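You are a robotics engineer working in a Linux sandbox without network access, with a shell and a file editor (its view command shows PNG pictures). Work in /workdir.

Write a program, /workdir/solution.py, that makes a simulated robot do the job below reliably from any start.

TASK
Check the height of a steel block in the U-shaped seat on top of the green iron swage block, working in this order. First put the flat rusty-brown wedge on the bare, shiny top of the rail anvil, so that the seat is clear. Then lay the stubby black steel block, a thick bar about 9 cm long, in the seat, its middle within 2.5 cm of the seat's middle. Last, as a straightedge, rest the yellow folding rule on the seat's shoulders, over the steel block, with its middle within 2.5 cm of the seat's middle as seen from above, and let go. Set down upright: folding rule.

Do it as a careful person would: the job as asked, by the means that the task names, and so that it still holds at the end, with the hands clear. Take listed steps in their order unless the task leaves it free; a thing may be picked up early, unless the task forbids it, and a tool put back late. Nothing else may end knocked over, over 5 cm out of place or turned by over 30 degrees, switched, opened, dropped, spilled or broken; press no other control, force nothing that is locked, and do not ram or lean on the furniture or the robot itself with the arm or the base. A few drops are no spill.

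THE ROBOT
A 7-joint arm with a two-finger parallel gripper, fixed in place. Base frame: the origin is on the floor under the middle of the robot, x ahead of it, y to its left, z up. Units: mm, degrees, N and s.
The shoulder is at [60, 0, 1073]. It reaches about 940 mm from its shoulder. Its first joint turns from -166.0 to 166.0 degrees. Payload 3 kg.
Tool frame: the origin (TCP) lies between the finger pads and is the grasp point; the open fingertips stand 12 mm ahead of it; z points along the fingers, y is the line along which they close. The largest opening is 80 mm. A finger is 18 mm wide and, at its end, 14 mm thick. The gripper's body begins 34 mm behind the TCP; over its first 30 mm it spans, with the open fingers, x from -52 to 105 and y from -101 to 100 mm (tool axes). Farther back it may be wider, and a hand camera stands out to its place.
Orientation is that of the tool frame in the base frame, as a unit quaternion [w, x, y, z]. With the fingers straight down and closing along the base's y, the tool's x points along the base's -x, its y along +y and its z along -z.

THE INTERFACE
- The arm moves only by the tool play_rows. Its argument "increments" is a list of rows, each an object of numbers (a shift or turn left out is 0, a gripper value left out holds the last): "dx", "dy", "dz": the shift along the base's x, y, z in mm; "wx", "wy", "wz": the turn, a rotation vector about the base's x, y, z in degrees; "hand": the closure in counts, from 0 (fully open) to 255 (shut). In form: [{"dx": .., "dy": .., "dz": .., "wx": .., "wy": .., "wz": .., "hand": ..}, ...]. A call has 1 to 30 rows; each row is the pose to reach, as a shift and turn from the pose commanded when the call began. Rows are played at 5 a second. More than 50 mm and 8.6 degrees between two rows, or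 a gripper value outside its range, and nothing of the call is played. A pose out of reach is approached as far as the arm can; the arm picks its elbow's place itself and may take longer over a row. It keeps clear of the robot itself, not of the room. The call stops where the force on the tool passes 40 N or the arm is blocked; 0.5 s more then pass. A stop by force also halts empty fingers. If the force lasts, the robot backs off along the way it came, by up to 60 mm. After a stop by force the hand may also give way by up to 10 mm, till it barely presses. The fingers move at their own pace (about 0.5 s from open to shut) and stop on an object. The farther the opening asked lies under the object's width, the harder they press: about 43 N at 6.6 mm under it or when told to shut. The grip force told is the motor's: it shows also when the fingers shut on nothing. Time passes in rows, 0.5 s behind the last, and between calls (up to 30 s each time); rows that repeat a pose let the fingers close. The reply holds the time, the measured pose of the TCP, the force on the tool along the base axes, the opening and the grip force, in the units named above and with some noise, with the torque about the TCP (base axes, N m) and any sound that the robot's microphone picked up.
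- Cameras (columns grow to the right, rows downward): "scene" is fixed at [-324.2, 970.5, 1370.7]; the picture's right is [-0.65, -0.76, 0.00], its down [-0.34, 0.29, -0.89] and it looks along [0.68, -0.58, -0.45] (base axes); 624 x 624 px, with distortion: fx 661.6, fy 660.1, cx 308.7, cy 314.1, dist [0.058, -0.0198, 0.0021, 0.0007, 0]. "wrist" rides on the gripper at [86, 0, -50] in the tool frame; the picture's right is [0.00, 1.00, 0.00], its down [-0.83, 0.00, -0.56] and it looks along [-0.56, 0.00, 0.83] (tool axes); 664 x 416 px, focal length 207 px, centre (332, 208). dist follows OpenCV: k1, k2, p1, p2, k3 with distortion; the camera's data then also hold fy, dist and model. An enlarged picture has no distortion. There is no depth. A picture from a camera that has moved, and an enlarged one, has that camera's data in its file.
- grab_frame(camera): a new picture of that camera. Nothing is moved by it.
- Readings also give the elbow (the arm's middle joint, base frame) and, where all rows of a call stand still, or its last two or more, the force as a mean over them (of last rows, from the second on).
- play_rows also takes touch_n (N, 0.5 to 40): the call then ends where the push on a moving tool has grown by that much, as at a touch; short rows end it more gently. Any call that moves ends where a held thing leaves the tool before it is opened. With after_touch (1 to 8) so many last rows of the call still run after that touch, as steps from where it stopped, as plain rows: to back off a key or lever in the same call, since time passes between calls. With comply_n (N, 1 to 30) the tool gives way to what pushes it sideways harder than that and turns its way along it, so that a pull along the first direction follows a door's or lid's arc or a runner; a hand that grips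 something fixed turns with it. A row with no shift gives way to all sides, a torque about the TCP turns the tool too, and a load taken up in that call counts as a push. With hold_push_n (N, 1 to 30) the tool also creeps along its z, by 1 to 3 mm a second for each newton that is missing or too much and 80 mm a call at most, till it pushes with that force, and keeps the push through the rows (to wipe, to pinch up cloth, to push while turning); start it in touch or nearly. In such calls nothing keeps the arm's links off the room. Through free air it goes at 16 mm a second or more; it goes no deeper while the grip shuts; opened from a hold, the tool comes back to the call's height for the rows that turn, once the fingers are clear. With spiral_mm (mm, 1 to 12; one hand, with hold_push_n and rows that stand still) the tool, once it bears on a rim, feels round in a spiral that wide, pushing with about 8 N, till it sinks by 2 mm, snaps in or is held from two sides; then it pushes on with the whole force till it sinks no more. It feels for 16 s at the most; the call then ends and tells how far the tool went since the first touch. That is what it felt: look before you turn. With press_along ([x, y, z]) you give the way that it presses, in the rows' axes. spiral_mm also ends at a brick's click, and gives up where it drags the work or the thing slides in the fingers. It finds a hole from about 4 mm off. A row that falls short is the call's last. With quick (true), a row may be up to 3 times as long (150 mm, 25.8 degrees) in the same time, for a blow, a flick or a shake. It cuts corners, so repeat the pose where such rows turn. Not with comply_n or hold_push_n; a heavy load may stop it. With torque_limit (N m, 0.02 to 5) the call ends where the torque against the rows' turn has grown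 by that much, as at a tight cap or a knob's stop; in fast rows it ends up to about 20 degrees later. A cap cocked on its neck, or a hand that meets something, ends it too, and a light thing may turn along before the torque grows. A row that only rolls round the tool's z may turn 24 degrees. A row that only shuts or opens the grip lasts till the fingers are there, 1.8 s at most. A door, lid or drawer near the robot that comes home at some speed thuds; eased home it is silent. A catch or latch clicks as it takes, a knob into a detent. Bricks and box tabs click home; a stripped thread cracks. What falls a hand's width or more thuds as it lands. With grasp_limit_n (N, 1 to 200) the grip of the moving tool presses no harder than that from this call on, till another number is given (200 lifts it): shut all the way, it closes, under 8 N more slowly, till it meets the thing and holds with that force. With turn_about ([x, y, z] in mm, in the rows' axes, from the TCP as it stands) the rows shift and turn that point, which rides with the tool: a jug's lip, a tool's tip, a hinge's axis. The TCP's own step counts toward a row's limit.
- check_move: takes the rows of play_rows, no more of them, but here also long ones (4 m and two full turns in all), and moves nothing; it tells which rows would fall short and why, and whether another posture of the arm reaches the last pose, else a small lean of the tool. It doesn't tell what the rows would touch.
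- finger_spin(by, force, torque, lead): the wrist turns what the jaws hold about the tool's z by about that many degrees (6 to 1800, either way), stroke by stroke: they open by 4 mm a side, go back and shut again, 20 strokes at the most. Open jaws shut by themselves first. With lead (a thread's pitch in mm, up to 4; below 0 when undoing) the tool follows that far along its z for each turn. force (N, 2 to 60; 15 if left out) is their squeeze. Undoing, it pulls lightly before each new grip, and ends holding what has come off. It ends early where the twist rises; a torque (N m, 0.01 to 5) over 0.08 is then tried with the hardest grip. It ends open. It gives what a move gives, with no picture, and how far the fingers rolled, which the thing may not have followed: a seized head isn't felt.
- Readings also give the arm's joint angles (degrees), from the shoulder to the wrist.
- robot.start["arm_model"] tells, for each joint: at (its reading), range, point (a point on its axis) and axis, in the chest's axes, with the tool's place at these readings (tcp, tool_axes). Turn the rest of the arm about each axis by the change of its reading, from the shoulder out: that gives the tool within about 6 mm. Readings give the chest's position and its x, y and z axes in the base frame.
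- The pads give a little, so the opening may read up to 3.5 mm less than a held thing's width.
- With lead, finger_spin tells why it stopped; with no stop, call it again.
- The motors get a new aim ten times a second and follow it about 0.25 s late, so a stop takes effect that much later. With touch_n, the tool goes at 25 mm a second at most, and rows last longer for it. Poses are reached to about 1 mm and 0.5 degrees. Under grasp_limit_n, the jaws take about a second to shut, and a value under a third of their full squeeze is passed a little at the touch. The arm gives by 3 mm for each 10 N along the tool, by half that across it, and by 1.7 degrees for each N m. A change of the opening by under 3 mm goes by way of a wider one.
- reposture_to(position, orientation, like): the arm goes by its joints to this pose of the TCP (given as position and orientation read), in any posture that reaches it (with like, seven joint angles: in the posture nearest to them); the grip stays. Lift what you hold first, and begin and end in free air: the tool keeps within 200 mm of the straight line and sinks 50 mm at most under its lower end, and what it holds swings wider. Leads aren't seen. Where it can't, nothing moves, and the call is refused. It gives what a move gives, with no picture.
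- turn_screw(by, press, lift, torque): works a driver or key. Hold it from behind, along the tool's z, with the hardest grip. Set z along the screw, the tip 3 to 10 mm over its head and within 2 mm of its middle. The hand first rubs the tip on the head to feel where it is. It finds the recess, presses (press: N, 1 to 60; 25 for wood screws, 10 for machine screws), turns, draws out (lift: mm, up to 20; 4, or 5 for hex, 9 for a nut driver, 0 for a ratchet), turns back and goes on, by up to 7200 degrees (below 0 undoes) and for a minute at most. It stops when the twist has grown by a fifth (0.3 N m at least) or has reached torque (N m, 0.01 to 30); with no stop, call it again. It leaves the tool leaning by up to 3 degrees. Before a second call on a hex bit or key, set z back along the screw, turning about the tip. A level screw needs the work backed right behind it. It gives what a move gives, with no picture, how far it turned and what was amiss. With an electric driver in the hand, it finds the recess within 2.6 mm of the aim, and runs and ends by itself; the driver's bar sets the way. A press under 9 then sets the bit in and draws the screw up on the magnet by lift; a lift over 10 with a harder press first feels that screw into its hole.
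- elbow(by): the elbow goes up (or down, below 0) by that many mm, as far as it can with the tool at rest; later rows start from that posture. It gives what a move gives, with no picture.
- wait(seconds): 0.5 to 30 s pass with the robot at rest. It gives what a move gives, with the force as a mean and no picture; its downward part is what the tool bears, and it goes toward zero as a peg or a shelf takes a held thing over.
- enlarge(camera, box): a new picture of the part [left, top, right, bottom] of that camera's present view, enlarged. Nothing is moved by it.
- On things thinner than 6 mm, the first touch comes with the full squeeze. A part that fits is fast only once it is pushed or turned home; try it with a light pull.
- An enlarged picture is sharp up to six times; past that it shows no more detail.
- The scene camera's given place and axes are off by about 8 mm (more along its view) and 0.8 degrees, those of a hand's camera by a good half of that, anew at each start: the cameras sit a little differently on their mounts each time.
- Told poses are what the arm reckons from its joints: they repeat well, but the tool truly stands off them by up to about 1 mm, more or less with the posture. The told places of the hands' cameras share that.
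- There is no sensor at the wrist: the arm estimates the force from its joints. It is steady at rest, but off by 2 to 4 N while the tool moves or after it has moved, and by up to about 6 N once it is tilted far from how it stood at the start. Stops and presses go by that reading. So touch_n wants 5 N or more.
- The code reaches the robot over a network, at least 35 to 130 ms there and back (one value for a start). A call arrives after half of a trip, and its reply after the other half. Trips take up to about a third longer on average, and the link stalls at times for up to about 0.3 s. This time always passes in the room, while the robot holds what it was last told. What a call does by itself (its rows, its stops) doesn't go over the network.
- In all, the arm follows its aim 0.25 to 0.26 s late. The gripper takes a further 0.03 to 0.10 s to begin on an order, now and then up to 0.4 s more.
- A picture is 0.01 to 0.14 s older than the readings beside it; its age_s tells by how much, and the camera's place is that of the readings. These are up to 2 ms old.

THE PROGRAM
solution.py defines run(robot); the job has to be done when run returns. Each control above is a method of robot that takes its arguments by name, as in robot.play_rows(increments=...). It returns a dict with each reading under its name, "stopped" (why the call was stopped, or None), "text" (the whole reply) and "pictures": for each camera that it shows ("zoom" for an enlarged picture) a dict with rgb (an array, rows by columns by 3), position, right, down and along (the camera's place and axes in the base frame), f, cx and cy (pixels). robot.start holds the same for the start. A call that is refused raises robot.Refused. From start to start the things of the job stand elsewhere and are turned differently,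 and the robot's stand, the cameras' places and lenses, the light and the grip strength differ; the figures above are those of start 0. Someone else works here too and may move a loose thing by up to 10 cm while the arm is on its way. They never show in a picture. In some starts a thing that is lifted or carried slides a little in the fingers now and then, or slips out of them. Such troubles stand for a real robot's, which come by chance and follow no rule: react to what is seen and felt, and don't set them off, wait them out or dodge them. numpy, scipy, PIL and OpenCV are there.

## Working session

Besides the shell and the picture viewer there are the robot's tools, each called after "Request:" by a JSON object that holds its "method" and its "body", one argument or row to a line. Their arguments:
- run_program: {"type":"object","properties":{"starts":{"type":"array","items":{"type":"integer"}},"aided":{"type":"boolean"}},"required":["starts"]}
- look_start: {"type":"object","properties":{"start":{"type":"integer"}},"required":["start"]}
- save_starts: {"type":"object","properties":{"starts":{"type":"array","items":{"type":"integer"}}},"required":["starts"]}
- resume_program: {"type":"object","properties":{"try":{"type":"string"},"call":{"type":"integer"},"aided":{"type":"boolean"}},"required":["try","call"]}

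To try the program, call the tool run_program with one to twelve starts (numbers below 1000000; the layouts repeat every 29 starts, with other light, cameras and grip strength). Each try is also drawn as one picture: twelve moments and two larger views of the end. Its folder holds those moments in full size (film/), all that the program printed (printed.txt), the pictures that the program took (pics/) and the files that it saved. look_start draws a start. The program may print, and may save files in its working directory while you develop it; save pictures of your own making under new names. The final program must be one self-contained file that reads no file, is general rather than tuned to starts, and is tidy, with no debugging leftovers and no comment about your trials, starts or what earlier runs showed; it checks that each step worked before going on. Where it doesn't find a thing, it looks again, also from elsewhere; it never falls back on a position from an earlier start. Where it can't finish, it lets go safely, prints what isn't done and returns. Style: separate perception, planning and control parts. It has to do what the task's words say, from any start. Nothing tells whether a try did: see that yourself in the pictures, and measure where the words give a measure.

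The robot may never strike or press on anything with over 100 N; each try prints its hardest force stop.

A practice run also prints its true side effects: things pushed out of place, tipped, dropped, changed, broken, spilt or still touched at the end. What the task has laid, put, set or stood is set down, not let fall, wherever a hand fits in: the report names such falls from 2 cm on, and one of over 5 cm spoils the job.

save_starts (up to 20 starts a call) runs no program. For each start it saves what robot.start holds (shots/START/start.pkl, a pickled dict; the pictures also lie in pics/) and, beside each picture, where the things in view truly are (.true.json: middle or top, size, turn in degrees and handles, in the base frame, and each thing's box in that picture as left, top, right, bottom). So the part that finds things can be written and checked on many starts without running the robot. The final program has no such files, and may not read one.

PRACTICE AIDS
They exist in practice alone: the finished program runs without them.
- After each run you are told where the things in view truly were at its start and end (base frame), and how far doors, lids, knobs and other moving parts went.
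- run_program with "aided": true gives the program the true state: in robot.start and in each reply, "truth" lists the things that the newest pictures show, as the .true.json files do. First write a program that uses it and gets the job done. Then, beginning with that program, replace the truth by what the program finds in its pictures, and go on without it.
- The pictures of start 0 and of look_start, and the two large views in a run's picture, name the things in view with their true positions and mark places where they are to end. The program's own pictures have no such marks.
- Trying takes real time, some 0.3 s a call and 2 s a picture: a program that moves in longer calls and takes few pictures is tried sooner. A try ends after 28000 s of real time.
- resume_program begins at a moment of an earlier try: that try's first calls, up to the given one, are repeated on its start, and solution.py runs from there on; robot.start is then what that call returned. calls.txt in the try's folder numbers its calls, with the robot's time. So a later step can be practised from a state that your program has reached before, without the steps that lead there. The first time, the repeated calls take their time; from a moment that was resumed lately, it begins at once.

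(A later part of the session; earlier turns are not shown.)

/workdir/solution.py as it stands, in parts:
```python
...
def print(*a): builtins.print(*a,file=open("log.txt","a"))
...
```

Request:
{"method": "run_program", "body": {
  "starts": [29,31,32,34,35,38,40,41,44,46,47,48],
  "aided": true
}}

```text
start 29: the program crashed; ended at 11 s after 13 calls; force stops 0; side effects: none; picture: runs/008_start29/film.png
truly, at the start (base frame, mm): rusty wedge middle [240.0, 516.0, 1019.0], turned 135.0 degrees; anvil face top [235.0, 735.0, 845.0], turned 92.0 degrees; stubby steel bar middle [477.0, 542.0, 718.0], turned 135.0 degrees; swage groove top [241.0, 515.0, 985.0], turned 92.0 degrees; folding rule middle [721.0, 297.0, 722.0], turned 135.0 degrees; swage block middle [241.0, 494.0, 931.0], turned 92.0 degrees; chain link middle [277.0, 338.0, 752.0], turned to 2.0 degrees (shut 0.0, open 80.0); chain link middle [287.0, 328.0, 746.0], turned to -6.9 degrees (shut 0.0, open 80.0); chain link middle [298.0, 353.0, 742.0], turned to 5.3 degrees (shut 0.0, open 80.0); chain link middle [314.0, 384.0, 738.0], turned to -1.0 degrees (shut 0.0, open 80.0); chain link middle [323.0, 415.0, 733.0], turned to 1.7 degrees (shut 0.0, open 80.0); chain link middle [325.0, 448.0, 728.0], turned to 2.5 degrees (shut 0.0, open 80.0)
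truly, at the end (base frame, mm): rusty wedge middle [240.0, 516.0, 1019.0], turned 135.0 degrees; anvil face top [235.0, 735.0, 845.0], turned 92.0 degrees; stubby steel bar middle [477.0, 542.0, 718.0], turned 135.0 degrees; folding rule middle [721.0, 297.0, 722.0], turned 135.0 degrees; swage block middle [241.0, 494.0, 931.0], turned 92.0 degrees
truly, parts that move: chain link turns from 0 (shut) to 80 (open) degrees: 2 at the start, 2 to 2 on the way, 2 at the end; chain link turns from 0 (shut) to 80 (open) degrees: -6.9 at the start, -6.9 to -6.9 on the way, -6.9 at the end; chain link turns from 0 (shut) to 80 (open) degrees: 5.3 at the start, 5.3 to 5.3 on the way, 5.3 at the end; chain link turns from 0 (shut) to 80 (open) degrees: -1 at the start, -1 to -1 on the way, -1 at the end; chain link turns from 0 (shut) to 80 (open) degrees: 1.7 at the start, 1.7 to 1.7 on the way, 1.7 at the end; chain link turns from 0 (shut) to 80 (open) degrees: 2.5 at the start, 2.5 to 2.5 on the way, 2.5 at the end
Traceback (most recent call last):
  File "solution.py", line 300, in run
    inspect('block',seat+UP*30,230,70,5,3)
    ~~~~~~~^^^^^^^^^^^^^^^^^^^^^^^^^^^^^^^
  File "solution.py", line 253, in inspect
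    a.travel(P,q); F=level_axes(P.axes[:,0])
    ~~~~~~~~^^^^^
  File "solution.py", line 219, in travel
    s.up(); g,qq=s.gate(pose,q); s.repost(g,qq)
                                 ~~~~~~~~^^^^^^
  File "solution.py", line 203, in repost
    s.take(s.r.reposture_to(position=[float(v) for v in pose.position],orientation=[float(v) for v in (x[3],*x[:3])],like=[float(v) for v in q])); s.say('repost'+str(q.round()))
           ~~~~~~~~~~~~~~~~^^^^^^^^^^^^^^^^^^^^^^^^^^^^^^^^^^^^^^^^^^^^^^^^^^^^^^^^^^^^^^^^^^^^^^^^^^^^^^^^^^^^^^^^^^^^^^^^^^^^^^^^^^^^^^^^^^^^^
Refused: it found no way there; nothing moved

start 31: the program ran to its end; ended at 167 s after 178 calls; force stops 0; side effects: rusty wedge was dropped, not set down; rusty wedge was let fall 6 cm into its place; picture: runs/008_start31/film.png
truly, at the start (base frame, mm): rusty wedge middle [382.0, 374.0, 1019.0], turned 135.0 degrees; anvil face top [376.0, 594.0, 845.0], turned 92.0 degrees; stubby steel bar middle [618.0, 400.0, 718.0], turned 135.0 degrees; swage groove top [382.0, 374.0, 985.0], turned 92.0 degrees; folding rule middle [863.0, 156.0, 722.0], turned 135.0 degrees; swage block middle [383.0, 353.0, 931.0], turned 92.0 degrees
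truly, at the end (base frame, mm): rusty wedge middle [380.0, 376.0, 988.0], turned -179.0 degrees; anvil face top [376.0, 594.0, 845.0], turned 92.0 degrees; stubby steel bar middle [393.0, 368.0, 1004.0], turned -177.0 degrees; swage groove top [382.0, 374.0, 985.0], turned 92.0 degrees; folding rule middle [381.0, 375.0, 1034.0], turned -88.0 degrees; swage block middle [383.0, 353.0, 930.0], turned 92.0 degrees
truly, parts that move: chain link turns from 0 (shut) to 80 (open) degrees: 2 at the start, 2 to 2 on the way, 2 at the end; chain link turns from 0 (shut) to 80 (open) degrees: 1.7 at the start, 1.7 to 1.7 on the way, 1.7 at the end; chain link turns from 0 (shut) to 80 (open) degrees: -1 at the start, -1 to -1 on the way, -1 at the end; chain link turns from 0 (shut) to 80 (open) degrees: 2.5 at the start, 2.5 to 2.5 on the way, 2.5 at the end; chain link turns from 0 (shut) to 80 (open) degrees: -5 at the start, -5 to -5 on the way, -5 at the end; chain link turns from 0 (shut) to 80 (open) degrees: 5.3 at the start, 5.3 to 5.3 on the way, 5.3 at the end; chain link turns from 0 (shut) to 80 (open) degrees: 2 at the start, 2 to 2 on the way, 2 at the end; chain link turns from 0 (shut) to 80 (open) degrees: -6.9 at the start, -6.9 to -6.9 on the way, -6.9 at the end

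start 32: the program ran to its end; ended at 196 s after 175 calls; force stops 0; side effects: none; picture: runs/008_start32/film.png
truly, at the start (base frame, mm): rusty wedge middle [410.0, -346.0, 1019.0], turned 45.0 degrees; anvil face top [629.0, -341.0, 845.0], turned 2.0 degrees; stubby steel bar middle [436.0, -583.0, 718.0], turned 45.0 degrees; swage groove top [409.0, -347.0, 985.0], turned 2.0 degrees; folding rule middle [191.0, -827.0, 722.0], turned 45.0 degrees; swage block middle [388.0, -347.0, 931.0], turned 2.0 degrees
truly, at the end (base frame, mm): rusty wedge middle [629.0, -342.0, 849.0], turned -178.0 degrees; anvil face top [629.0, -341.0, 845.0], turned 2.0 degrees; stubby steel bar middle [410.0, -360.0, 997.0], turned 92.0 degrees; swage groove top [409.0, -347.0, 985.0], turned 2.0 degrees; folding rule middle [409.0, -347.0, 1032.0], turned -178.0 degrees; swage block middle [388.0, -347.0, 930.0], turned 2.0 degrees
truly, parts that move: chain link turns from 0 (shut) to 80 (open) degrees: 0 at the start, 0 to 0 on the way, 0 at the end; chain link turns from 0 (shut) to 80 (open) degrees: -3.7 at the start, -3.7 to -3.7 on the way, -3.7 at the end; chain link turns from 0 (shut) to 80 (open) degrees: -0.8 at the start, -0.8 to -0.8 on the way, -0.8 at the end; chain link turns from 0 (shut) to 80 (open) degrees: 2 at the start, 2 to 2 on the way, 2 at the end; chain link turns from 0 (shut) to 80 (open) degrees: 2.5 at the start, 2.5 to 2.5 on the way, 2.5 at the end; chain link turns from 0 (shut) to 80 (open) degrees: 1.7 at the start, 1.7 to 1.7 on the way, 1.7 at the end; chain link turns from 0 (shut) to 80 (open) degrees: -5 at the start, -5 to -5 on the way, -5 at the end; chain link turns from 0 (shut) to 80 (open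) degrees: 2 at the start, 2 to 2 on the way, 2 at the end

start 34: the program crashed; ended at 0 s after 0 calls; force stops 0; side effects: none; picture: runs/008_start34/film.png
truly, at the start (base frame, mm): rusty wedge middle [346.0, 480.0, 1019.0], turned 135.0 degrees; anvil face top [341.0, 700.0, 845.0], turned 92.0 degrees; stubby steel bar middle [583.0, 506.0, 718.0], turned 135.0 degrees; swage groove top [347.0, 480.0, 985.0], turned 92.0 degrees; folding rule middle [827.0, 262.0, 722.0], turned 135.0 degrees; swage block middle [347.0, 459.0, 931.0], turned 92.0 degrees
truly, at the end (base frame, mm): rusty wedge middle [346.0, 480.0, 1019.0], turned 135.0 degrees; anvil face top [341.0, 700.0, 845.0], turned 92.0 degrees; stubby steel bar middle [583.0, 506.0, 718.0], turned 135.0 degrees; swage groove top [347.0, 480.0, 985.0], turned 92.0 degrees; folding rule middle [827.0, 262.0, 722.0], turned 135.0 degrees; swage block middle [347.0, 459.0, 931.0], turned 92.0 degrees
Traceback (most recent call last):
  File "solution.py", line 221, in run
    a=Arm(robot); kin=a.kin; T={}; LOG=[]; rng=np.random.default_rng(int(robot.start['position'][0]*10))
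                                               ~~~~~~~~~~~~~~~~~~~~~^^^^^^^^^^^^^^^^^^^^^^^^^^^^^^^^^^^^
  File "numpy/random/_generator.pyx", line 5082, in numpy.random._generator.default_rng
  File "numpy/random/_pcg64.pyx", line 123, in numpy.random._pcg64.PCG64.__init__
  File "numpy/random/bit_generator.pyx", line 535, in numpy.random.bit_generator.BitGenerator.__init__
  File "numpy/random/bit_generator.pyx", line 315, in numpy.random.bit_generator.SeedSequence.__init__
  File "numpy/random/bit_generator.pyx", line 389, in numpy.random.bit_generator.SeedSequence.get_assembled_entropy
  File "numpy/random/bit_generator.pyx", line 140, in numpy.random.bit_generator._coerce_to_uint32_array
  File "numpy/random/bit_generator.pyx", line 70, in numpy.random.bit_generator._int_to_uint32_array
ValueError: expected non-negative integer

start 35: the program ran to its end; ended at 184 s after 170 calls; force stops 0; side effects: none; picture: runs/008_start35/film.png
truly, at the start (base frame, mm): rusty wedge middle [240.0, 516.0, 1019.0], turned 135.0 degrees; anvil face top [235.0, 735.0, 845.0], turned 92.0 degrees; stubby steel bar middle [477.0, 542.0, 718.0], turned 135.0 degrees; swage groove top [241.0, 515.0, 985.0], turned 92.0 degrees; folding rule middle [721.0, 297.0, 722.0], turned 135.0 degrees; swage block middle [241.0, 494.0, 931.0], turned 92.0 degrees
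truly, at the end (base frame, mm): rusty wedge middle [235.0, 736.0, 849.0], turned -88.0 degrees; anvil face top [235.0, 735.0, 845.0], turned 92.0 degrees; stubby steel bar middle [253.0, 516.0, 997.0], turned -178.0 degrees; swage groove top [241.0, 515.0, 985.0], turned 92.0 degrees; folding rule middle [242.0, 515.0, 1032.0], turned -88.0 degrees; swage block middle [241.0, 494.0, 930.0], turned 92.0 degrees
truly, parts that move: chain link turns from 0 (shut) to 80 (open) degrees: -5 at the start, -5 to -5 on the way, -5 at the end; chain link turns from 0 (shut) to 80 (open) degrees: 2.5 at the start, 2.5 to 2.5 on the way, 2.5 at the end; chain link turns from 0 (shut) to 80 (open) degrees: 2 at the start, 2 to 2 on the way, 2 at the end; chain link turns from 0 (shut) to 80 (open) degrees: 1.7 at the start, 1.7 to 1.7 on the way, 1.7 at the end; chain link turns from 0 (shut) to 80 (open) degrees: -0.8 at the start, -0.8 to -0.8 on the way, -0.8 at the end; chain link turns from 0 (shut) to 80 (open) degrees: -1 at the start, -1 to -1 on the way, -1 at the end; chain link turns from 0 (shut) to 80 (open) degrees: -3.7 at the start, -3.7 to -3.7 on the way, -3.7 at the end; chain link turns from 0 (shut) to 80 (open) degrees: 5.3 at the start, 5.3 to 5.3 on the way, 5.3 at the end

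start 38: the program ran to its end; ended at 177 s after 170 calls; force stops 0; side effects: none; picture: runs/008_start38/film.png
truly, at the start (base frame, mm): rusty wedge middle [480.0, -205.0, 1019.0], turned 45.0 degrees; anvil face top [700.0, -200.0, 845.0], turned 2.0 degrees; stubby steel bar middle [506.0, -441.0, 718.0], turned 45.0 degrees; swage groove top [480.0, -205.0, 985.0], turned 2.0 degrees; folding rule middle [261.0, -686.0, 722.0], turned 45.0 degrees; swage block middle [459.0, -206.0, 931.0], turned 2.0 degrees
truly, at the end (base frame, mm): rusty wedge middle [700.0, -201.0, 849.0], turned -178.0 degrees; anvil face top [700.0, -200.0, 845.0], turned 2.0 degrees; stubby steel bar middle [480.0, -217.0, 997.0], turned 92.0 degrees; swage groove top [480.0, -205.0, 985.0], turned 2.0 degrees; folding rule middle [480.0, -205.0, 1032.0], turned -178.0 degrees; swage block middle [459.0, -206.0, 930.0], turned 2.0 degrees
truly, parts that move: chain link turns from 0 (shut) to 80 (open) degrees: 2 at the start, 2 to 2 on the way, 2 at the end; chain link turns from 0 (shut) to 80 (open) degrees: 1.7 at the start, 1.7 to 1.7 on the way, 1.7 at the end; chain link turns from 0 (shut) to 80 (open) degrees: 2.5 at the start, 2.5 to 2.5 on the way, 2.5 at the end; chain link turns from 0 (shut) to 80 (open) degrees: -1 at the start, -1 to -1 on the way, -1 at the end; chain link turns from 0 (shut) to 80 (open) degrees: -5 at the start, -5 to -5 on the way, -5 at the end; chain link turns from 0 (shut) to 80 (open) degrees: 2 at the start, 2 to 2 on the way, 2 at the end; chain link turns from 0 (shut) to 80 (open) degrees: 5.3 at the start, 5.3 to 5.3 on the way, 5.3 at the end; chain link turns from 0 (shut) to 80 (open) degrees: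 -0.8 at the start, -0.8 to -0.8 on the way, -0.8 at the end

start 40: the program ran to its end; ended at 186 s after 170 calls; force stops 0; side effects: none; picture: runs/008_start40/film.png
truly, at the start (base frame, mm): rusty wedge middle [485.0, 95.0, 1019.0], turned 90.0 degrees; anvil face top [636.0, 254.0, 845.0], turned 47.0 degrees; stubby steel bar middle [670.0, -54.0, 718.0], turned 90.0 degrees; swage groove top [485.0, 95.0, 985.0], turned 47.0 degrees; folding rule middle [670.0, -400.0, 722.0], turned 90.0 degrees; swage block middle [470.0, 79.0, 931.0], turned 47.0 degrees
truly, at the end (base frame, mm): rusty wedge middle [635.0, 255.0, 849.0], turned -132.0 degrees; anvil face top [636.0, 254.0, 845.0], turned 47.0 degrees; stubby steel bar middle [494.0, 86.0, 997.0], turned 137.0 degrees; swage groove top [485.0, 95.0, 985.0], turned 47.0 degrees; folding rule middle [486.0, 94.0, 1032.0], turned -133.0 degrees; swage block middle [470.0, 79.0, 930.0], turned 47.0 degrees
truly, parts that move: chain link turns from 0 (shut) to 80 (open) degrees: -3.7 at the start, -3.7 to -3.7 on the way, -3.7 at the end; chain link turns from 0 (shut) to 80 (open) degrees: -3.7 at the start, -3.7 to -3.7 on the way, -3.7 at the end; chain link turns from 0 (shut) to 80 (open) degrees: -0.8 at the start, -0.8 to -0.8 on the way, -0.8 at the end; chain link turns from 0 (shut) to 80 (open) degrees: 0 at the start, 0 to 0 on the way, 0 at the end; chain link turns from 0 (shut) to 80 (open) degrees: 2 at the start, 2 to 2 on the way, 2 at the end; chain link turns from 0 (shut) to 80 (open) degrees: -5 at the start, -5 to -5 on the way, -5 at the end; chain link turns from 0 (shut) to 80 (open) degrees: 2.5 at the start, 2.5 to 2.5 on the way,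 2.5 at the end; chain link turns from 0 (shut) to 80 (open) degrees: 1.7 at the start, 1.7 to 1.7 on the way, 1.7 at the end

start 41: the program ran to its end; ended at 178 s after 169 calls; force stops 0; side effects: none; picture: runs/008_start41/film.png
truly, at the start (base frame, mm): rusty wedge middle [485.0, 45.0, 1019.0], turned 90.0 degrees; anvil face top [636.0, 204.0, 845.0], turned 47.0 degrees; stubby steel bar middle [670.0, -104.0, 718.0], turned 90.0 degrees; swage groove top [485.0, 44.0, 985.0], turned 47.0 degrees; folding rule middle [670.0, -450.0, 722.0], turned 90.0 degrees; swage block middle [470.0, 29.0, 931.0], turned 47.0 degrees
truly, at the end (base frame, mm): rusty wedge middle [637.0, 205.0, 849.0], turned 47.0 degrees; anvil face top [636.0, 204.0, 845.0], turned 47.0 degrees; stubby steel bar middle [494.0, 36.0, 997.0], turned 137.0 degrees; swage groove top [485.0, 44.0, 985.0], turned 47.0 degrees; folding rule middle [485.0, 44.0, 1032.0], turned -133.0 degrees; swage block middle [470.0, 29.0, 930.0], turned 47.0 degrees
truly, parts that move: chain link turns from 0 (shut) to 80 (open) degrees: 2 at the start, 2 to 2 on the way, 2 at the end; chain link turns from 0 (shut) to 80 (open) degrees: -0.8 at the start, -0.8 to -0.8 on the way, -0.8 at the end; chain link turns from 0 (shut) to 80 (open) degrees: -5 at the start, -5 to -5 on the way, -5 at the end; chain link turns from 0 (shut) to 80 (open) degrees: -3.7 at the start, -3.7 to -3.7 on the way, -3.7 at the end; chain link turns from 0 (shut) to 80 (open) degrees: 2.5 at the start, 2.5 to 2.5 on the way, 2.5 at the end; chain link turns from 0 (shut) to 80 (open) degrees: 1.7 at the start, 1.7 to 1.7 on the way, 1.7 at the end; chain link turns from 0 (shut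) to 80 (open) degrees: 0 at the start, 0 to 0 on the way, 0 at the end; chain link turns from 0 (shut) to 80 (open) degrees: -1 at the start, -1 to -1 on the way, -1 at the end

start 44: the program ran to its end; ended at 182 s after 187 calls; force stops 0; side effects: none; picture: runs/008_start44/film.png
truly, at the start (base frame, mm): rusty wedge middle [382.0, 445.0, 1019.0], turned 135.0 degrees; anvil face top [376.0, 665.0, 845.0], turned 92.0 degrees; stubby steel bar middle [618.0, 471.0, 718.0], turned 135.0 degrees; swage groove top [382.0, 445.0, 985.0], turned 92.0 degrees; folding rule middle [863.0, 226.0, 722.0], turned 135.0 degrees; swage block middle [383.0, 424.0, 931.0], turned 92.0 degrees
truly, at the end (base frame, mm): rusty wedge middle [375.0, 667.0, 849.0], turned 92.0 degrees; anvil face top [376.0, 665.0, 845.0], turned 92.0 degrees; stubby steel bar middle [616.0, 402.0, 718.0], turned 131.0 degrees; swage groove top [382.0, 445.0, 985.0], turned 92.0 degrees; folding rule middle [864.0, 229.0, 722.0], turned 136.0 degrees; swage block middle [383.0, 424.0, 931.0], turned 92.0 degrees
truly, parts that move: chain link turns from 0 (shut) to 80 (open) degrees: 1.7 at the start, 1.7 to 1.7 on the way, 1.7 at the end; chain link turns from 0 (shut) to 80 (open) degrees: 2.5 at the start, 2.5 to 2.5 on the way, 2.5 at the end; chain link turns from 0 (shut) to 80 (open) degrees: -1 at the start, -1 to -1 on the way, -1 at the end; chain link turns from 0 (shut) to 80 (open) degrees: -5 at the start, -5 to -5 on the way, -5 at the end; chain link turns from 0 (shut) to 80 (open) degrees: 2 at the start, 2 to 2 on the way, 2 at the end; chain link turns from 0 (shut) to 80 (open) degrees: -0.8 at the start, -0.8 to -0.8 on the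 way, -0.8 at the end; chain link turns from 0 (shut) to 80 (open) degrees: 5.3 at the start, 5.3 to 5.3 on the way, 5.3 at the end; chain link turns from 0 (shut) to 80 (open) degrees: -3.7 at the start, -3.7 to -3.7 on the way, -3.7 at the end

start 46: the program ran to its end; ended at 166 s after 175 calls; force stops 0; side effects: rule tipped; rusty wedge on the floor; rusty wedge was dropped, not set down; rusty wedge was let fall 97 cm into its place; picture: runs/008_start46/film.png
truly, at the start (base frame, mm): rusty wedge middle [311.0, 445.0, 1019.0], turned 135.0 degrees; anvil face top [306.0, 665.0, 845.0], turned 92.0 degrees; stubby steel bar middle [547.0, 471.0, 718.0], turned 135.0 degrees; swage groove top [311.0, 445.0, 985.0], turned 92.0 degrees; folding rule middle [792.0, 226.0, 722.0], turned 135.0 degrees; swage block middle [312.0, 424.0, 931.0], turned 92.0 degrees
truly, at the end (base frame, mm): rusty wedge middle [-381.0, 205.0, 7.0], turned -26.0 degrees; anvil face top [306.0, 665.0, 845.0], turned 92.0 degrees; stubby steel bar middle [323.0, 445.0, 997.0], turned -178.0 degrees; swage groove top [311.0, 445.0, 985.0], turned 92.0 degrees; folding rule middle [802.0, 240.0, 713.0], turned 127.0 degrees; swage block middle [312.0, 424.0, 931.0], turned 92.0 degrees
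truly, parts that move: chain link turns from 0 (shut) to 80 (open) degrees: 2 at the start, 2 to 2 on the way, 2 at the end; chain link turns from 0 (shut) to 80 (open) degrees: -1 at the start, -1 to -1 on the way, -1 at the end; chain link turns from 0 (shut) to 80 (open) degrees: 1.7 at the start, 1.7 to 1.7 on the way, 1.7 at the end; chain link turns from 0 (shut) to 80 (open) degrees: 2.5 at the start, 2.5 to 2.5 on the way, 2.5 at the end; chain link turns from 0 (shut) to 80 (open) degrees: 5.3 at the start, 5.3 to 5.3 on the way, 5.3 at the end; chain link turns from 0 (shut) to 80 (open) degrees: -5 at the start, -5 to -5 on the way, -5 at the end; chain link turns from 0 (shut) to 80 (open) degrees: 2 at the start, 2 to 2 on the way, 2 at the end; chain link turns from 0 (shut) to 80 (open) degrees: -6.9 at the start, -6.9 to -6.9 on the way, -6.9 at the end

start 47: the program ran to its end; ended at 191 s after 175 calls; force stops 0; side effects: none; picture: runs/008_start47/film.png
truly, at the start (base frame, mm): rusty wedge middle [382.0, 445.0, 1019.0], turned 135.0 degrees; anvil face top [376.0, 665.0, 845.0], turned 92.0 degrees; stubby steel bar middle [618.0, 471.0, 718.0], turned 135.0 degrees; swage groove top [382.0, 445.0, 985.0], turned 92.0 degrees; folding rule middle [863.0, 226.0, 722.0], turned 135.0 degrees; swage block middle [383.0, 424.0, 931.0], turned 92.0 degrees
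truly, at the end (base frame, mm): rusty wedge middle [374.0, 665.0, 849.0], turned 91.0 degrees; anvil face top [376.0, 665.0, 845.0], turned 92.0 degrees; stubby steel bar middle [394.0, 445.0, 997.0], turned -178.0 degrees; swage groove top [382.0, 445.0, 985.0], turned 92.0 degrees; folding rule middle [382.0, 445.0, 1032.0], turned -88.0 degrees; swage block middle [383.0, 424.0, 930.0], turned 92.0 degrees
truly, parts that move: chain link turns from 0 (shut) to 80 (open) degrees: 1.7 at the start, 1.7 to 1.7 on the way, 1.7 at the end; chain link turns from 0 (shut) to 80 (open) degrees: -1 at the start, -1 to -1 on the way, -1 at the end; chain link turns from 0 (shut) to 80 (open) degrees: -5 at the start, -5 to -5 on the way, -5 at the end; chain link turns from 0 (shut) to 80 (open) degrees: 5.3 at the start, 5.3 to 5.3 on the way, 5.3 at the end; chain link turns from 0 (shut) to 80 (open) degrees: 2 at the start, 2 to 2 on the way, 2 at the end; chain link turns from 0 (shut) to 80 (open) degrees: -0.8 at the start, -0.8 to -0.8 on the way, -0.8 at the end; chain link turns from 0 (shut) to 80 (open) degrees: -3.7 at the start, -3.7 to -3.7 on the way, -3.7 at the end; chain link turns from 0 (shut) to 80 (open) degrees: 0 at the start, 0 to 0 on the way, 0 at the end

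start 48: the program ran to its end; ended at 186 s after 179 calls; force stops 0; side effects: none; picture: runs/008_start48/film.png
truly, at the start (base frame, mm): rusty wedge middle [382.0, 445.0, 1019.0], turned 135.0 degrees; anvil face top [376.0, 665.0, 845.0], turned 92.0 degrees; stubby steel bar middle [618.0, 471.0, 718.0], turned 135.0 degrees; swage groove top [382.0, 445.0, 985.0], turned 92.0 degrees; folding rule middle [863.0, 226.0, 722.0], turned 135.0 degrees; swage block middle [383.0, 424.0, 931.0], turned 92.0 degrees
truly, at the end (base frame, mm): rusty wedge middle [376.0, 666.0, 849.0], turned 92.0 degrees; anvil face top [376.0, 665.0, 845.0], turned 92.0 degrees; stubby steel bar middle [631.0, 444.0, 718.0], turned 130.0 degrees; swage groove top [382.0, 445.0, 985.0], turned 92.0 degrees; folding rule middle [382.0, 445.0, 1032.0], turned -88.0 degrees; swage block middle [383.0, 424.0, 931.0], turned 92.0 degrees
truly, parts that move: chain link turns from 0 (shut) to 80 (open) degrees: 2 at the start, 2 to 2 on the way, 2 at the end; chain link turns from 0 (shut) to 80 (open) degrees: 1.7 at the start, 1.7 to 1.7 on the way, 1.7 at the end; chain link turns from 0 (shut) to 80 (open) degrees: -1 at the start, -1 to -1 on the way, -1 at the end; chain link turns from 0 (shut) to 80 (open) degrees: 2.5 at the start, 2.5 to 2.5 on the way, 2.5 at the end; chain link turns from 0 (shut) to 80 (open) degrees: -5 at the start, -5 to -5 on the way, -5 at the end; chain link turns from 0 (shut) to 80 (open) degrees: 5.3 at the start, 5.3 to 5.3 on the way, 5.3 at the end; chain link turns from 0 (shut) to 80 (open) degrees: 2 at the start, 2 to 2 on the way, 2 at the end; chain link turns from 0 (shut) to 80 (open) degrees: -6.9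 at the start, -6.9 to -6.9 on the way, -6.9 at the end
```

```bash
cd /workdir; for s in 31 32 35 38 40 41 44 46 47 48; do f=runs/008_start$s/log.txt; echo "== $s grip $(grep '^lift' $f | head -1 | grep -oE 'w [0-9.]+ [0-9.]+') moved $(grep -c MOVED $f)"; grep -h SLIPPED $f | tr -s ' ' | sed 's/\.0//g'; grep -h 'held thing' $f | cut -c1-60;  grep -E '^(lift|up|repost|touch)' -A1 $f | grep -o 'LOOK.*' | sed -E 's/LOOK ([a-z]).*\] ([-0-9.]+) ([0-9]+) \[.*in tool \[(.*)\]/\1\3:\4/' | tr -d '.' | tr -s ' ' | sed 's/-0/0/g' | tr '\n' ';'; echo; done; tail -5 runs/008_start29/log.txt | cut -c1-250
```

```text
== 31 grip w 0.0 27.4 moved 0
SLIPPED rusty wedge lift [ 382. 374. 1081.] in seat frame [ 0. 0. 96.] lands [1. 3. 3.] [379, 375, 988] -271 169 [981, 995] [101, 18, 8]
lift 36.2 [382.4, 374.1, 1080.7] stopped in row 10: the held
r169: 3 -2 93;s0:26 0 12;s0:26 0 12;s0:25 1 12;f4:-24 0 12;f4:-24 0 12;f1:-24 0 12;
== 32 grip w 16.6 20.6 moved 1
r2:0 0 4;r3:0 0 5;r3:0 0 5;s0:26 0 12;s0:26 0 12;s5:26 0 14;f8:-48 0 16;f8:-48 0 15;f1:-48 0 16;
== 35 grip w 16.6 21.5 moved 0
r1: 0 0 6;r1: 1 0 7;r1: 1 0 6;s0:28 0 2;s1:29 0 2;s1:28 1 2;f0:0 0 5;f0:0 0 5;f0:0 0 5;
== 38 grip w 16.5 36.0 moved 0
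r3:-1 0 5;r3: 1 0 4;r3:0 1 4;s0:27 1 6;s0:27 0 7;s0:27 0 7;f0:1 1 5;f0: 1 0 6;f0: 1 -1 5;
== 40 grip w 16.4 34.6 moved 0
r3:0 0 5;r3:-1 0 4;r3:0 0 5;s0:27 1 8;s0:28 0 7;s0:26 0 8;f0:0 0 5;f0:0 0 5;f0:0 0 5;
== 41 grip w 16.3 29.1 moved 0
r2: 1 0 5;r2:1 0 4;r4: 1 0 6;s0:27 0 7;s0:27 -1 7;s5:27 0 10;f0:0 0 5;f0: 0 -1 4;f0:0 0 5;
== 44 grip w 16.0 28.5 moved 0
SLIPPED stubby steel bar up [ 619. 437. 1138.] in seat frame [ -16. -237. 153.] lands [ -51. -232. -267.] [616, 402, 718] 39 180 [705, 731] [92, 26, 26]
SLIPPED folding rule lift [829. 262. 781.] in seat frame [-198. -440. -204.] lands [-233. -474. -263.] [864, 229, 722] 44 0 [705, 739] [235, 17, 34]
up 109.1 [618.6, 437.3, 1138.4] stopped in row 14: the held 
lift 153.5 [828.7, 261.5, 781.4] stopped in row 8: the held 
r1: 3 0 3;r1: 3 -1 4;r1: 3 0 4;s0:27 0 8;s180:-83 -30 413;f0:-40 -7 65;
== 46 grip w 0.0 32.9 moved 1
SLIPPED rusty wedge lift [ 311. 445. 1069.] in seat frame [ 0. 0. 84.] lands [-216. 700. -978.] [-381, 205, 7] -118 33 [-2, 16] [101, 18, 8]
SLIPPED folding rule up [774. 221. 930.] in seat frame [-240. -455. -55.] lands [-222. -484. -272.] [802, 240, 713] 35 90 [705, 722] [235, 17, 34]
lift 35.3 [310.6, 444.7, 1068.9] stopped in row 8: the held 
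up 138.7 [774.4, 220.7, 930.5] stopped in row 7: the held th
r33: 324 -655 1063;s0:28 0 1;s0:28 -1 1;s0:28 -1 1;f0:1 0 5;f90: -5 32 218;
== 47 grip w 16.6 23.1 moved 1
r2: 1 0 4;r2:1 1 4;r2: 1 0 4;s0:28 -1 2;s0:27 0 3;s0:27 0 3;f8:-49 0 16;f8:-48 0 16;f1:-49 -1 15;
== 48 grip w 16.2 30.6 moved 0
SLIPPED stubby steel bar up [ 625. 441. 1005.] in seat frame [ -12. -243. 20.] lands [ -10. -249. -267.] [631, 444, 718] 38 0 [705, 731] [92, 26, 26]
up 110.0 [625.2, 440.8, 1004.6] stopped in row 10: the held 
r2:0 0 3;r2: 1 -1 3;r2: 1 -1 4;s0:28 -1 8;s0:-42 6 284;f8:-47 -1 15;f8:-48 0 15;f0:-48 0 16;
repost[  5. -17.   0. 109.   0.  96.   0.] 6.0 [488.0, 37.1, 1250.3] None F [-0.2, -1.2, -1.6] M [0.09, 0.17, -0.03] w 80.1 0.0 q [  5 -17   0 109   0  96   0] cl [481.] []
sweep 7.2 [488.4, 38.4, 1250.1] None F [-1.3, -2.1, -1.3] M [0.07, -0.05, -0.01] w 80.1 0.0 q [  5 -17   0 109   0  96   0] cl [480.] []
repost[-45. -17.   0. 109.   0.  96.   0.] 9.6 [362.9, -304.5, 1250.1] None F [-1.1, -1.3, -0.8] M [0.22, -0.07, 0.02] w 80.1 0.1 q [-44 -17  -1 110   0  96   0] cl [522.] []
sweep 10.8 [364.9, -303.3, 1250.2] None F [-1.8, -2.1, -1.3] M [0.21, -0.14, 0.02] w 80.1 0.0 q [-44 -17  -1 109   0  96   0] cl [522.] []
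VIEW block 0.0 0.33088297631065366
```

```bash
cd /workdir; sed -n 36,41p runs/008_start46/calls.txt; sed -n '/^at /,/^lift/p' runs/008_start46/log.txt | head -7 | cut -c1-230; cat > dev/t1.py <<'E'
import numpy as np
from scipy.spatial.transform import Rotation
def run(robot):
    last=[None]
    def look(o):
        g=robot.enlarge(camera='scene',box=[0,0,624,624]) if 0 else robot.grab_frame(camera='wrist'); t=g['truth']; t=t['things'] if isinstance(t,dict) else t
        q=o['orientation']; R=Rotation.from_quat([*q[1:],q[0]]).as_matrix()
        for x in t:
            if x['name']=='rusty wedge':
                k=(x['centre'],x['tilt'],x['yaw'])
                if k!=last[0]: print(o['time_s'],round(o['position'][2]),o['grip_width'],o['grip_force'],(R.T@(np.array(x['centre'])-o['position'])).round(0),x['tilt'],x['yaw'],(o['stopped'] or '')[:40])
                last[0]=k
    for k in range(10):
        o=robot.play_rows(increments=[{'dz':8}])
        for j in range(3): look(o)
        if o['grip_force']<5 or o['grip_width']<5:
            for j in range(8): look(o)
            break
E
cp dev/t1.py solution.py
```

```text
36 33.1 s play_rows
37 33.2 s grab_frame
38 35.3 s play_rows
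39 35.4 s grab_frame
40 35.4 s enlarge
41 37.0 s play_rows
at 29.0 [311.1, 444.8, 1026.5] None F [0.0, 0.9, 2.8] M [0.04, -0.21, 0.26] w 30.6 0.3 q [ 59  -4   2 130   0  54 105] cl [45.] []
grip 30.2 [311.1, 444.8, 1025.4] None F [0.0, 0.9, 1.4] M [-0.25, -0.16, 0.22] w 21.4 0.1 q [ 59  -3   2 130   0  53 105] cl [44.] []
deeper 31.8 [311.2, 444.6, 1022.0] None F [-0.1, 0.3, 3.4] M [-0.38, -0.04, 0.03] w 21.4 0.2 q [ 58  -3   2 130   0  54 106] cl [41.] []
grip 33.1 [311.2, 444.5, 1021.7] None F [-0.5, 0.4, 3.4] M [-0.36, -0.11, 0.06] w 16.0 41.7 q [ 58  -3   2 130   0  54 106] cl [41.] []
   LOOK rusty wedge [311.0, 445.0, 1019.0] 135.0 1 [1014.0, 1024.0] in tool [1. 0. 3.]
lift 35.3 [310.6, 444.7, 1068.9] stopped in row 8: the held thing left the tool; the commanded pose is now the measured one F [-1.2, 0.6, 0.6] M [-0.19, -0.09, -0.11] w 0.0 32.9 q [ 58  -6   3 126   0  60 105] cl [87.] ['heard: th
at 84.3 [609.5, 424.2, 719.8] None F [0.2, -0.4, 0.5] M [-0.02, -0.2, 0.13] w 49.9 0.1 q [ 26  57  14  86 -19  39  92] cl [74.] []
```

Request:
{"method": "resume_program", "body": {
  "try": "008_start46",
  "call": 38,
  "aided": true
}}

```text
start 46: the program ran to its end; ended at 37 s after 12 calls; force stops 0; side effects: rusty wedge on the floor; rusty wedge was dropped, not set down; rusty wedge was let fall 97 cm into its place; picture: runs/009_start46/film.png
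truly, at the start (base frame, mm): rusty wedge middle [311.0, 445.0, 1019.0], turned 135.0 degrees; anvil face top [306.0, 665.0, 845.0], turned 92.0 degrees; stubby steel bar middle [547.0, 471.0, 718.0], turned 135.0 degrees; swage groove top [311.0, 445.0, 985.0], turned 92.0 degrees; folding rule middle [792.0, 226.0, 722.0], turned 135.0 degrees; swage block middle [312.0, 424.0, 931.0], turned 92.0 degrees
truly, at the end (base frame, mm): rusty wedge middle [-381.0, 205.0, 7.0], turned -26.0 degrees; anvil face top [306.0, 665.0, 845.0], turned 92.0 degrees; stubby steel bar middle [547.0, 471.0, 718.0], turned 135.0 degrees; swage groove top [311.0, 445.0, 985.0], turned 92.0 degrees; folding rule middle [792.0, 226.0, 722.0], turned 135.0 degrees; swage block middle [312.0, 424.0, 931.0], turned 92.0 degrees; chain link middle [401.0, 409.0, 725.0], turned to -5.0 degrees (shut 0.0, open 80.0); chain link middle [404.0, 438.0, 724.0], turned to 2.0 degrees (shut 0.0, open 80.0); chain link middle [396.0, 378.0, 728.0], turned to 2.5 degrees (shut 0.0, open 80.0); chain link middle [405.0, 467.0, 724.0], turned to -0.8 degrees (shut 0.0, open 80.0); chain link middle [394.0, 345.0, 733.0], turned to 1.7 degrees (shut 0.0, open 80.0); chain link middle [407.0, 496.0, 724.0], turned to -3.7 degrees (shut 0.0, open 80.0); chain link middle [384.0, 313.0, 738.0], turned to -1.0 degrees (shut 0.0, open 80.0); chain link middle [348.0, 267.0, 752.0], turned to 2.0 degrees (shut 0.0, open 80.0); chain link middle [409.0, 525.0, 724.0], turned to 0.0 degrees (shut 0.0, open 80.0); chain link middle [369.0, 282.0, 742.0], turned to 5.3 degrees (shut 0.0, open 80.0)
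truly, parts that move: chain link turns from 0 (shut) to 80 (open) degrees: 2 at the start, 2 to 2 on the way, 2 at the end; chain link turns from 0 (shut) to 80 (open) degrees: -1 at the start, -1 to -1 on the way, -1 at the end; chain link turns from 0 (shut) to 80 (open) degrees: 1.7 at the start, 1.7 to 1.7 on the way, 1.7 at the end; chain link turns from 0 (shut) to 80 (open) degrees: 2.5 at the start, 2.5 to 2.5 on the way, 2.5 at the end; chain link turns from 0 (shut) to 80 (open) degrees: 5.3 at the start, 5.3 to 5.3 on the way, 5.3 at the end; chain link turns from 0 (shut) to 80 (open) degrees: -5 at the start, -5 to -5 on the way, -5 at the end; chain link turns from 0 (shut) to 80 (open) degrees: 2 at the start, 2 to 2 on the way, 2 at the end; chain link turns from 0 (shut) to 80 (open) degrees: -6.9 at the start, -6.9 to -6.9 on the way, -6.9 at the end
36.1 1076 0.0 32.7 [ 324. -655. 1070.] 33 -26.0
```

Request:
{"method": "resume_program", "body": {
  "try": "008_start46",
  "call": 37,
  "aided": true
}}

```text
start 46: the program ran to its end; ended at 36 s after 16 calls; force stops 0; side effects: rusty wedge on the floor; rusty wedge was dropped, not set down; picture: runs/010_start46/film.png
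truly, at the start (base frame, mm): rusty wedge middle [311.0, 445.0, 1019.0], turned 135.0 degrees; anvil face top [306.0, 665.0, 845.0], turned 92.0 degrees; stubby steel bar middle [547.0, 471.0, 718.0], turned 135.0 degrees; swage groove top [311.0, 445.0, 985.0], turned 92.0 degrees; folding rule middle [792.0, 226.0, 722.0], turned 135.0 degrees; swage block middle [312.0, 424.0, 931.0], turned 92.0 degrees
truly, at the end (base frame, mm): rusty wedge middle [30.0, 553.0, 247.0], turned -160.0 degrees; anvil face top [306.0, 665.0, 845.0], turned 92.0 degrees; stubby steel bar middle [547.0, 471.0, 718.0], turned 135.0 degrees; swage groove top [311.0, 445.0, 985.0], turned 92.0 degrees; folding rule middle [792.0, 226.0, 722.0], turned 135.0 degrees; swage block middle [312.0, 424.0, 931.0], turned 92.0 degrees; chain link middle [404.0, 438.0, 724.0], turned to 2.0 degrees (shut 0.0, open 80.0); chain link middle [401.0, 409.0, 725.0], turned to -5.0 degrees (shut 0.0, open 80.0); chain link middle [396.0, 378.0, 728.0], turned to 2.5 degrees (shut 0.0, open 80.0); chain link middle [405.0, 467.0, 724.0], turned to -0.8 degrees (shut 0.0, open 80.0); chain link middle [394.0, 345.0, 733.0], turned to 1.7 degrees (shut 0.0, open 80.0); chain link middle [407.0, 496.0, 724.0], turned to -3.7 degrees (shut 0.0, open 80.0); chain link middle [384.0, 313.0, 738.0], turned to -1.0 degrees (shut 0.0, open 80.0); chain link middle [348.0, 267.0, 752.0], turned to 2.0 degrees (shut 0.0, open 80.0); chain link middle [409.0, 525.0, 724.0], turned to 0.0 degrees (shut 0.0, open 80.0); chain link middle [369.0, 282.0, 742.0], turned to 5.3 degrees (shut 0.0, open 80.0)
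truly, parts that move: chain link turns from 0 (shut) to 80 (open) degrees: 2 at the start, 2 to 2 on the way, 2 at the end; chain link turns from 0 (shut) to 80 (open) degrees: -1 at the start, -1 to -1 on the way, -1 at the end; chain link turns from 0 (shut) to 80 (open) degrees: 1.7 at the start, 1.7 to 1.7 on the way, 1.7 at the end; chain link turns from 0 (shut) to 80 (open) degrees: 2.5 at the start, 2.5 to 2.5 on the way, 2.5 at the end; chain link turns from 0 (shut) to 80 (open) degrees: 5.3 at the start, 5.3 to 5.3 on the way, 5.3 at the end; chain link turns from 0 (shut) to 80 (open) degrees: -5 at the start, -5 to -5 on the way, -5 at the end; chain link turns from 0 (shut) to 80 (open) degrees: 2 at the start, 2 to 2 on the way, 2 at the end; chain link turns from 0 (shut) to 80 (open) degrees: -6.9 at the start, -6.9 to -6.9 on the way, -6.9 at the end
34.0 1029 16.0 41.9 [ 0. -0.  3.] 1 135.0 
34.9 1038 0.0 32.6 [ 23. -27.  49.] 11 -177.0 
34.9 1038 0.0 32.6 [ 28. -33.  48.] 3 -175.0 
34.9 1038 0.0 32.6 [ 32. -35.  62.] 33 178.0 
34.9 1038 0.0 32.6 [ 37. -35. 111.] 83 142.0 
34.9 1038 0.0 32.6 [ 45. -40. 185.] 111 19.0 
34.9 1038 0.0 32.6 [ 75. -68. 268.] 107 29.0 
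34.9 1038 0.0 32.6 [ 112. -103.  285.] 104 12.0 
34.9 1038 0.0 32.6 [ 152. -122.  332.] 4 -10.0 
34.9 1038 0.0 32.6 [ 183. -121.  411.] 101 -44.0 
34.9 1038 0.0 32.6 [ 217. -123.  524.] 152 -86.0 
34.9 1038 0.0 32.6 [ 259. -122.  701.] 86 -139.0
```

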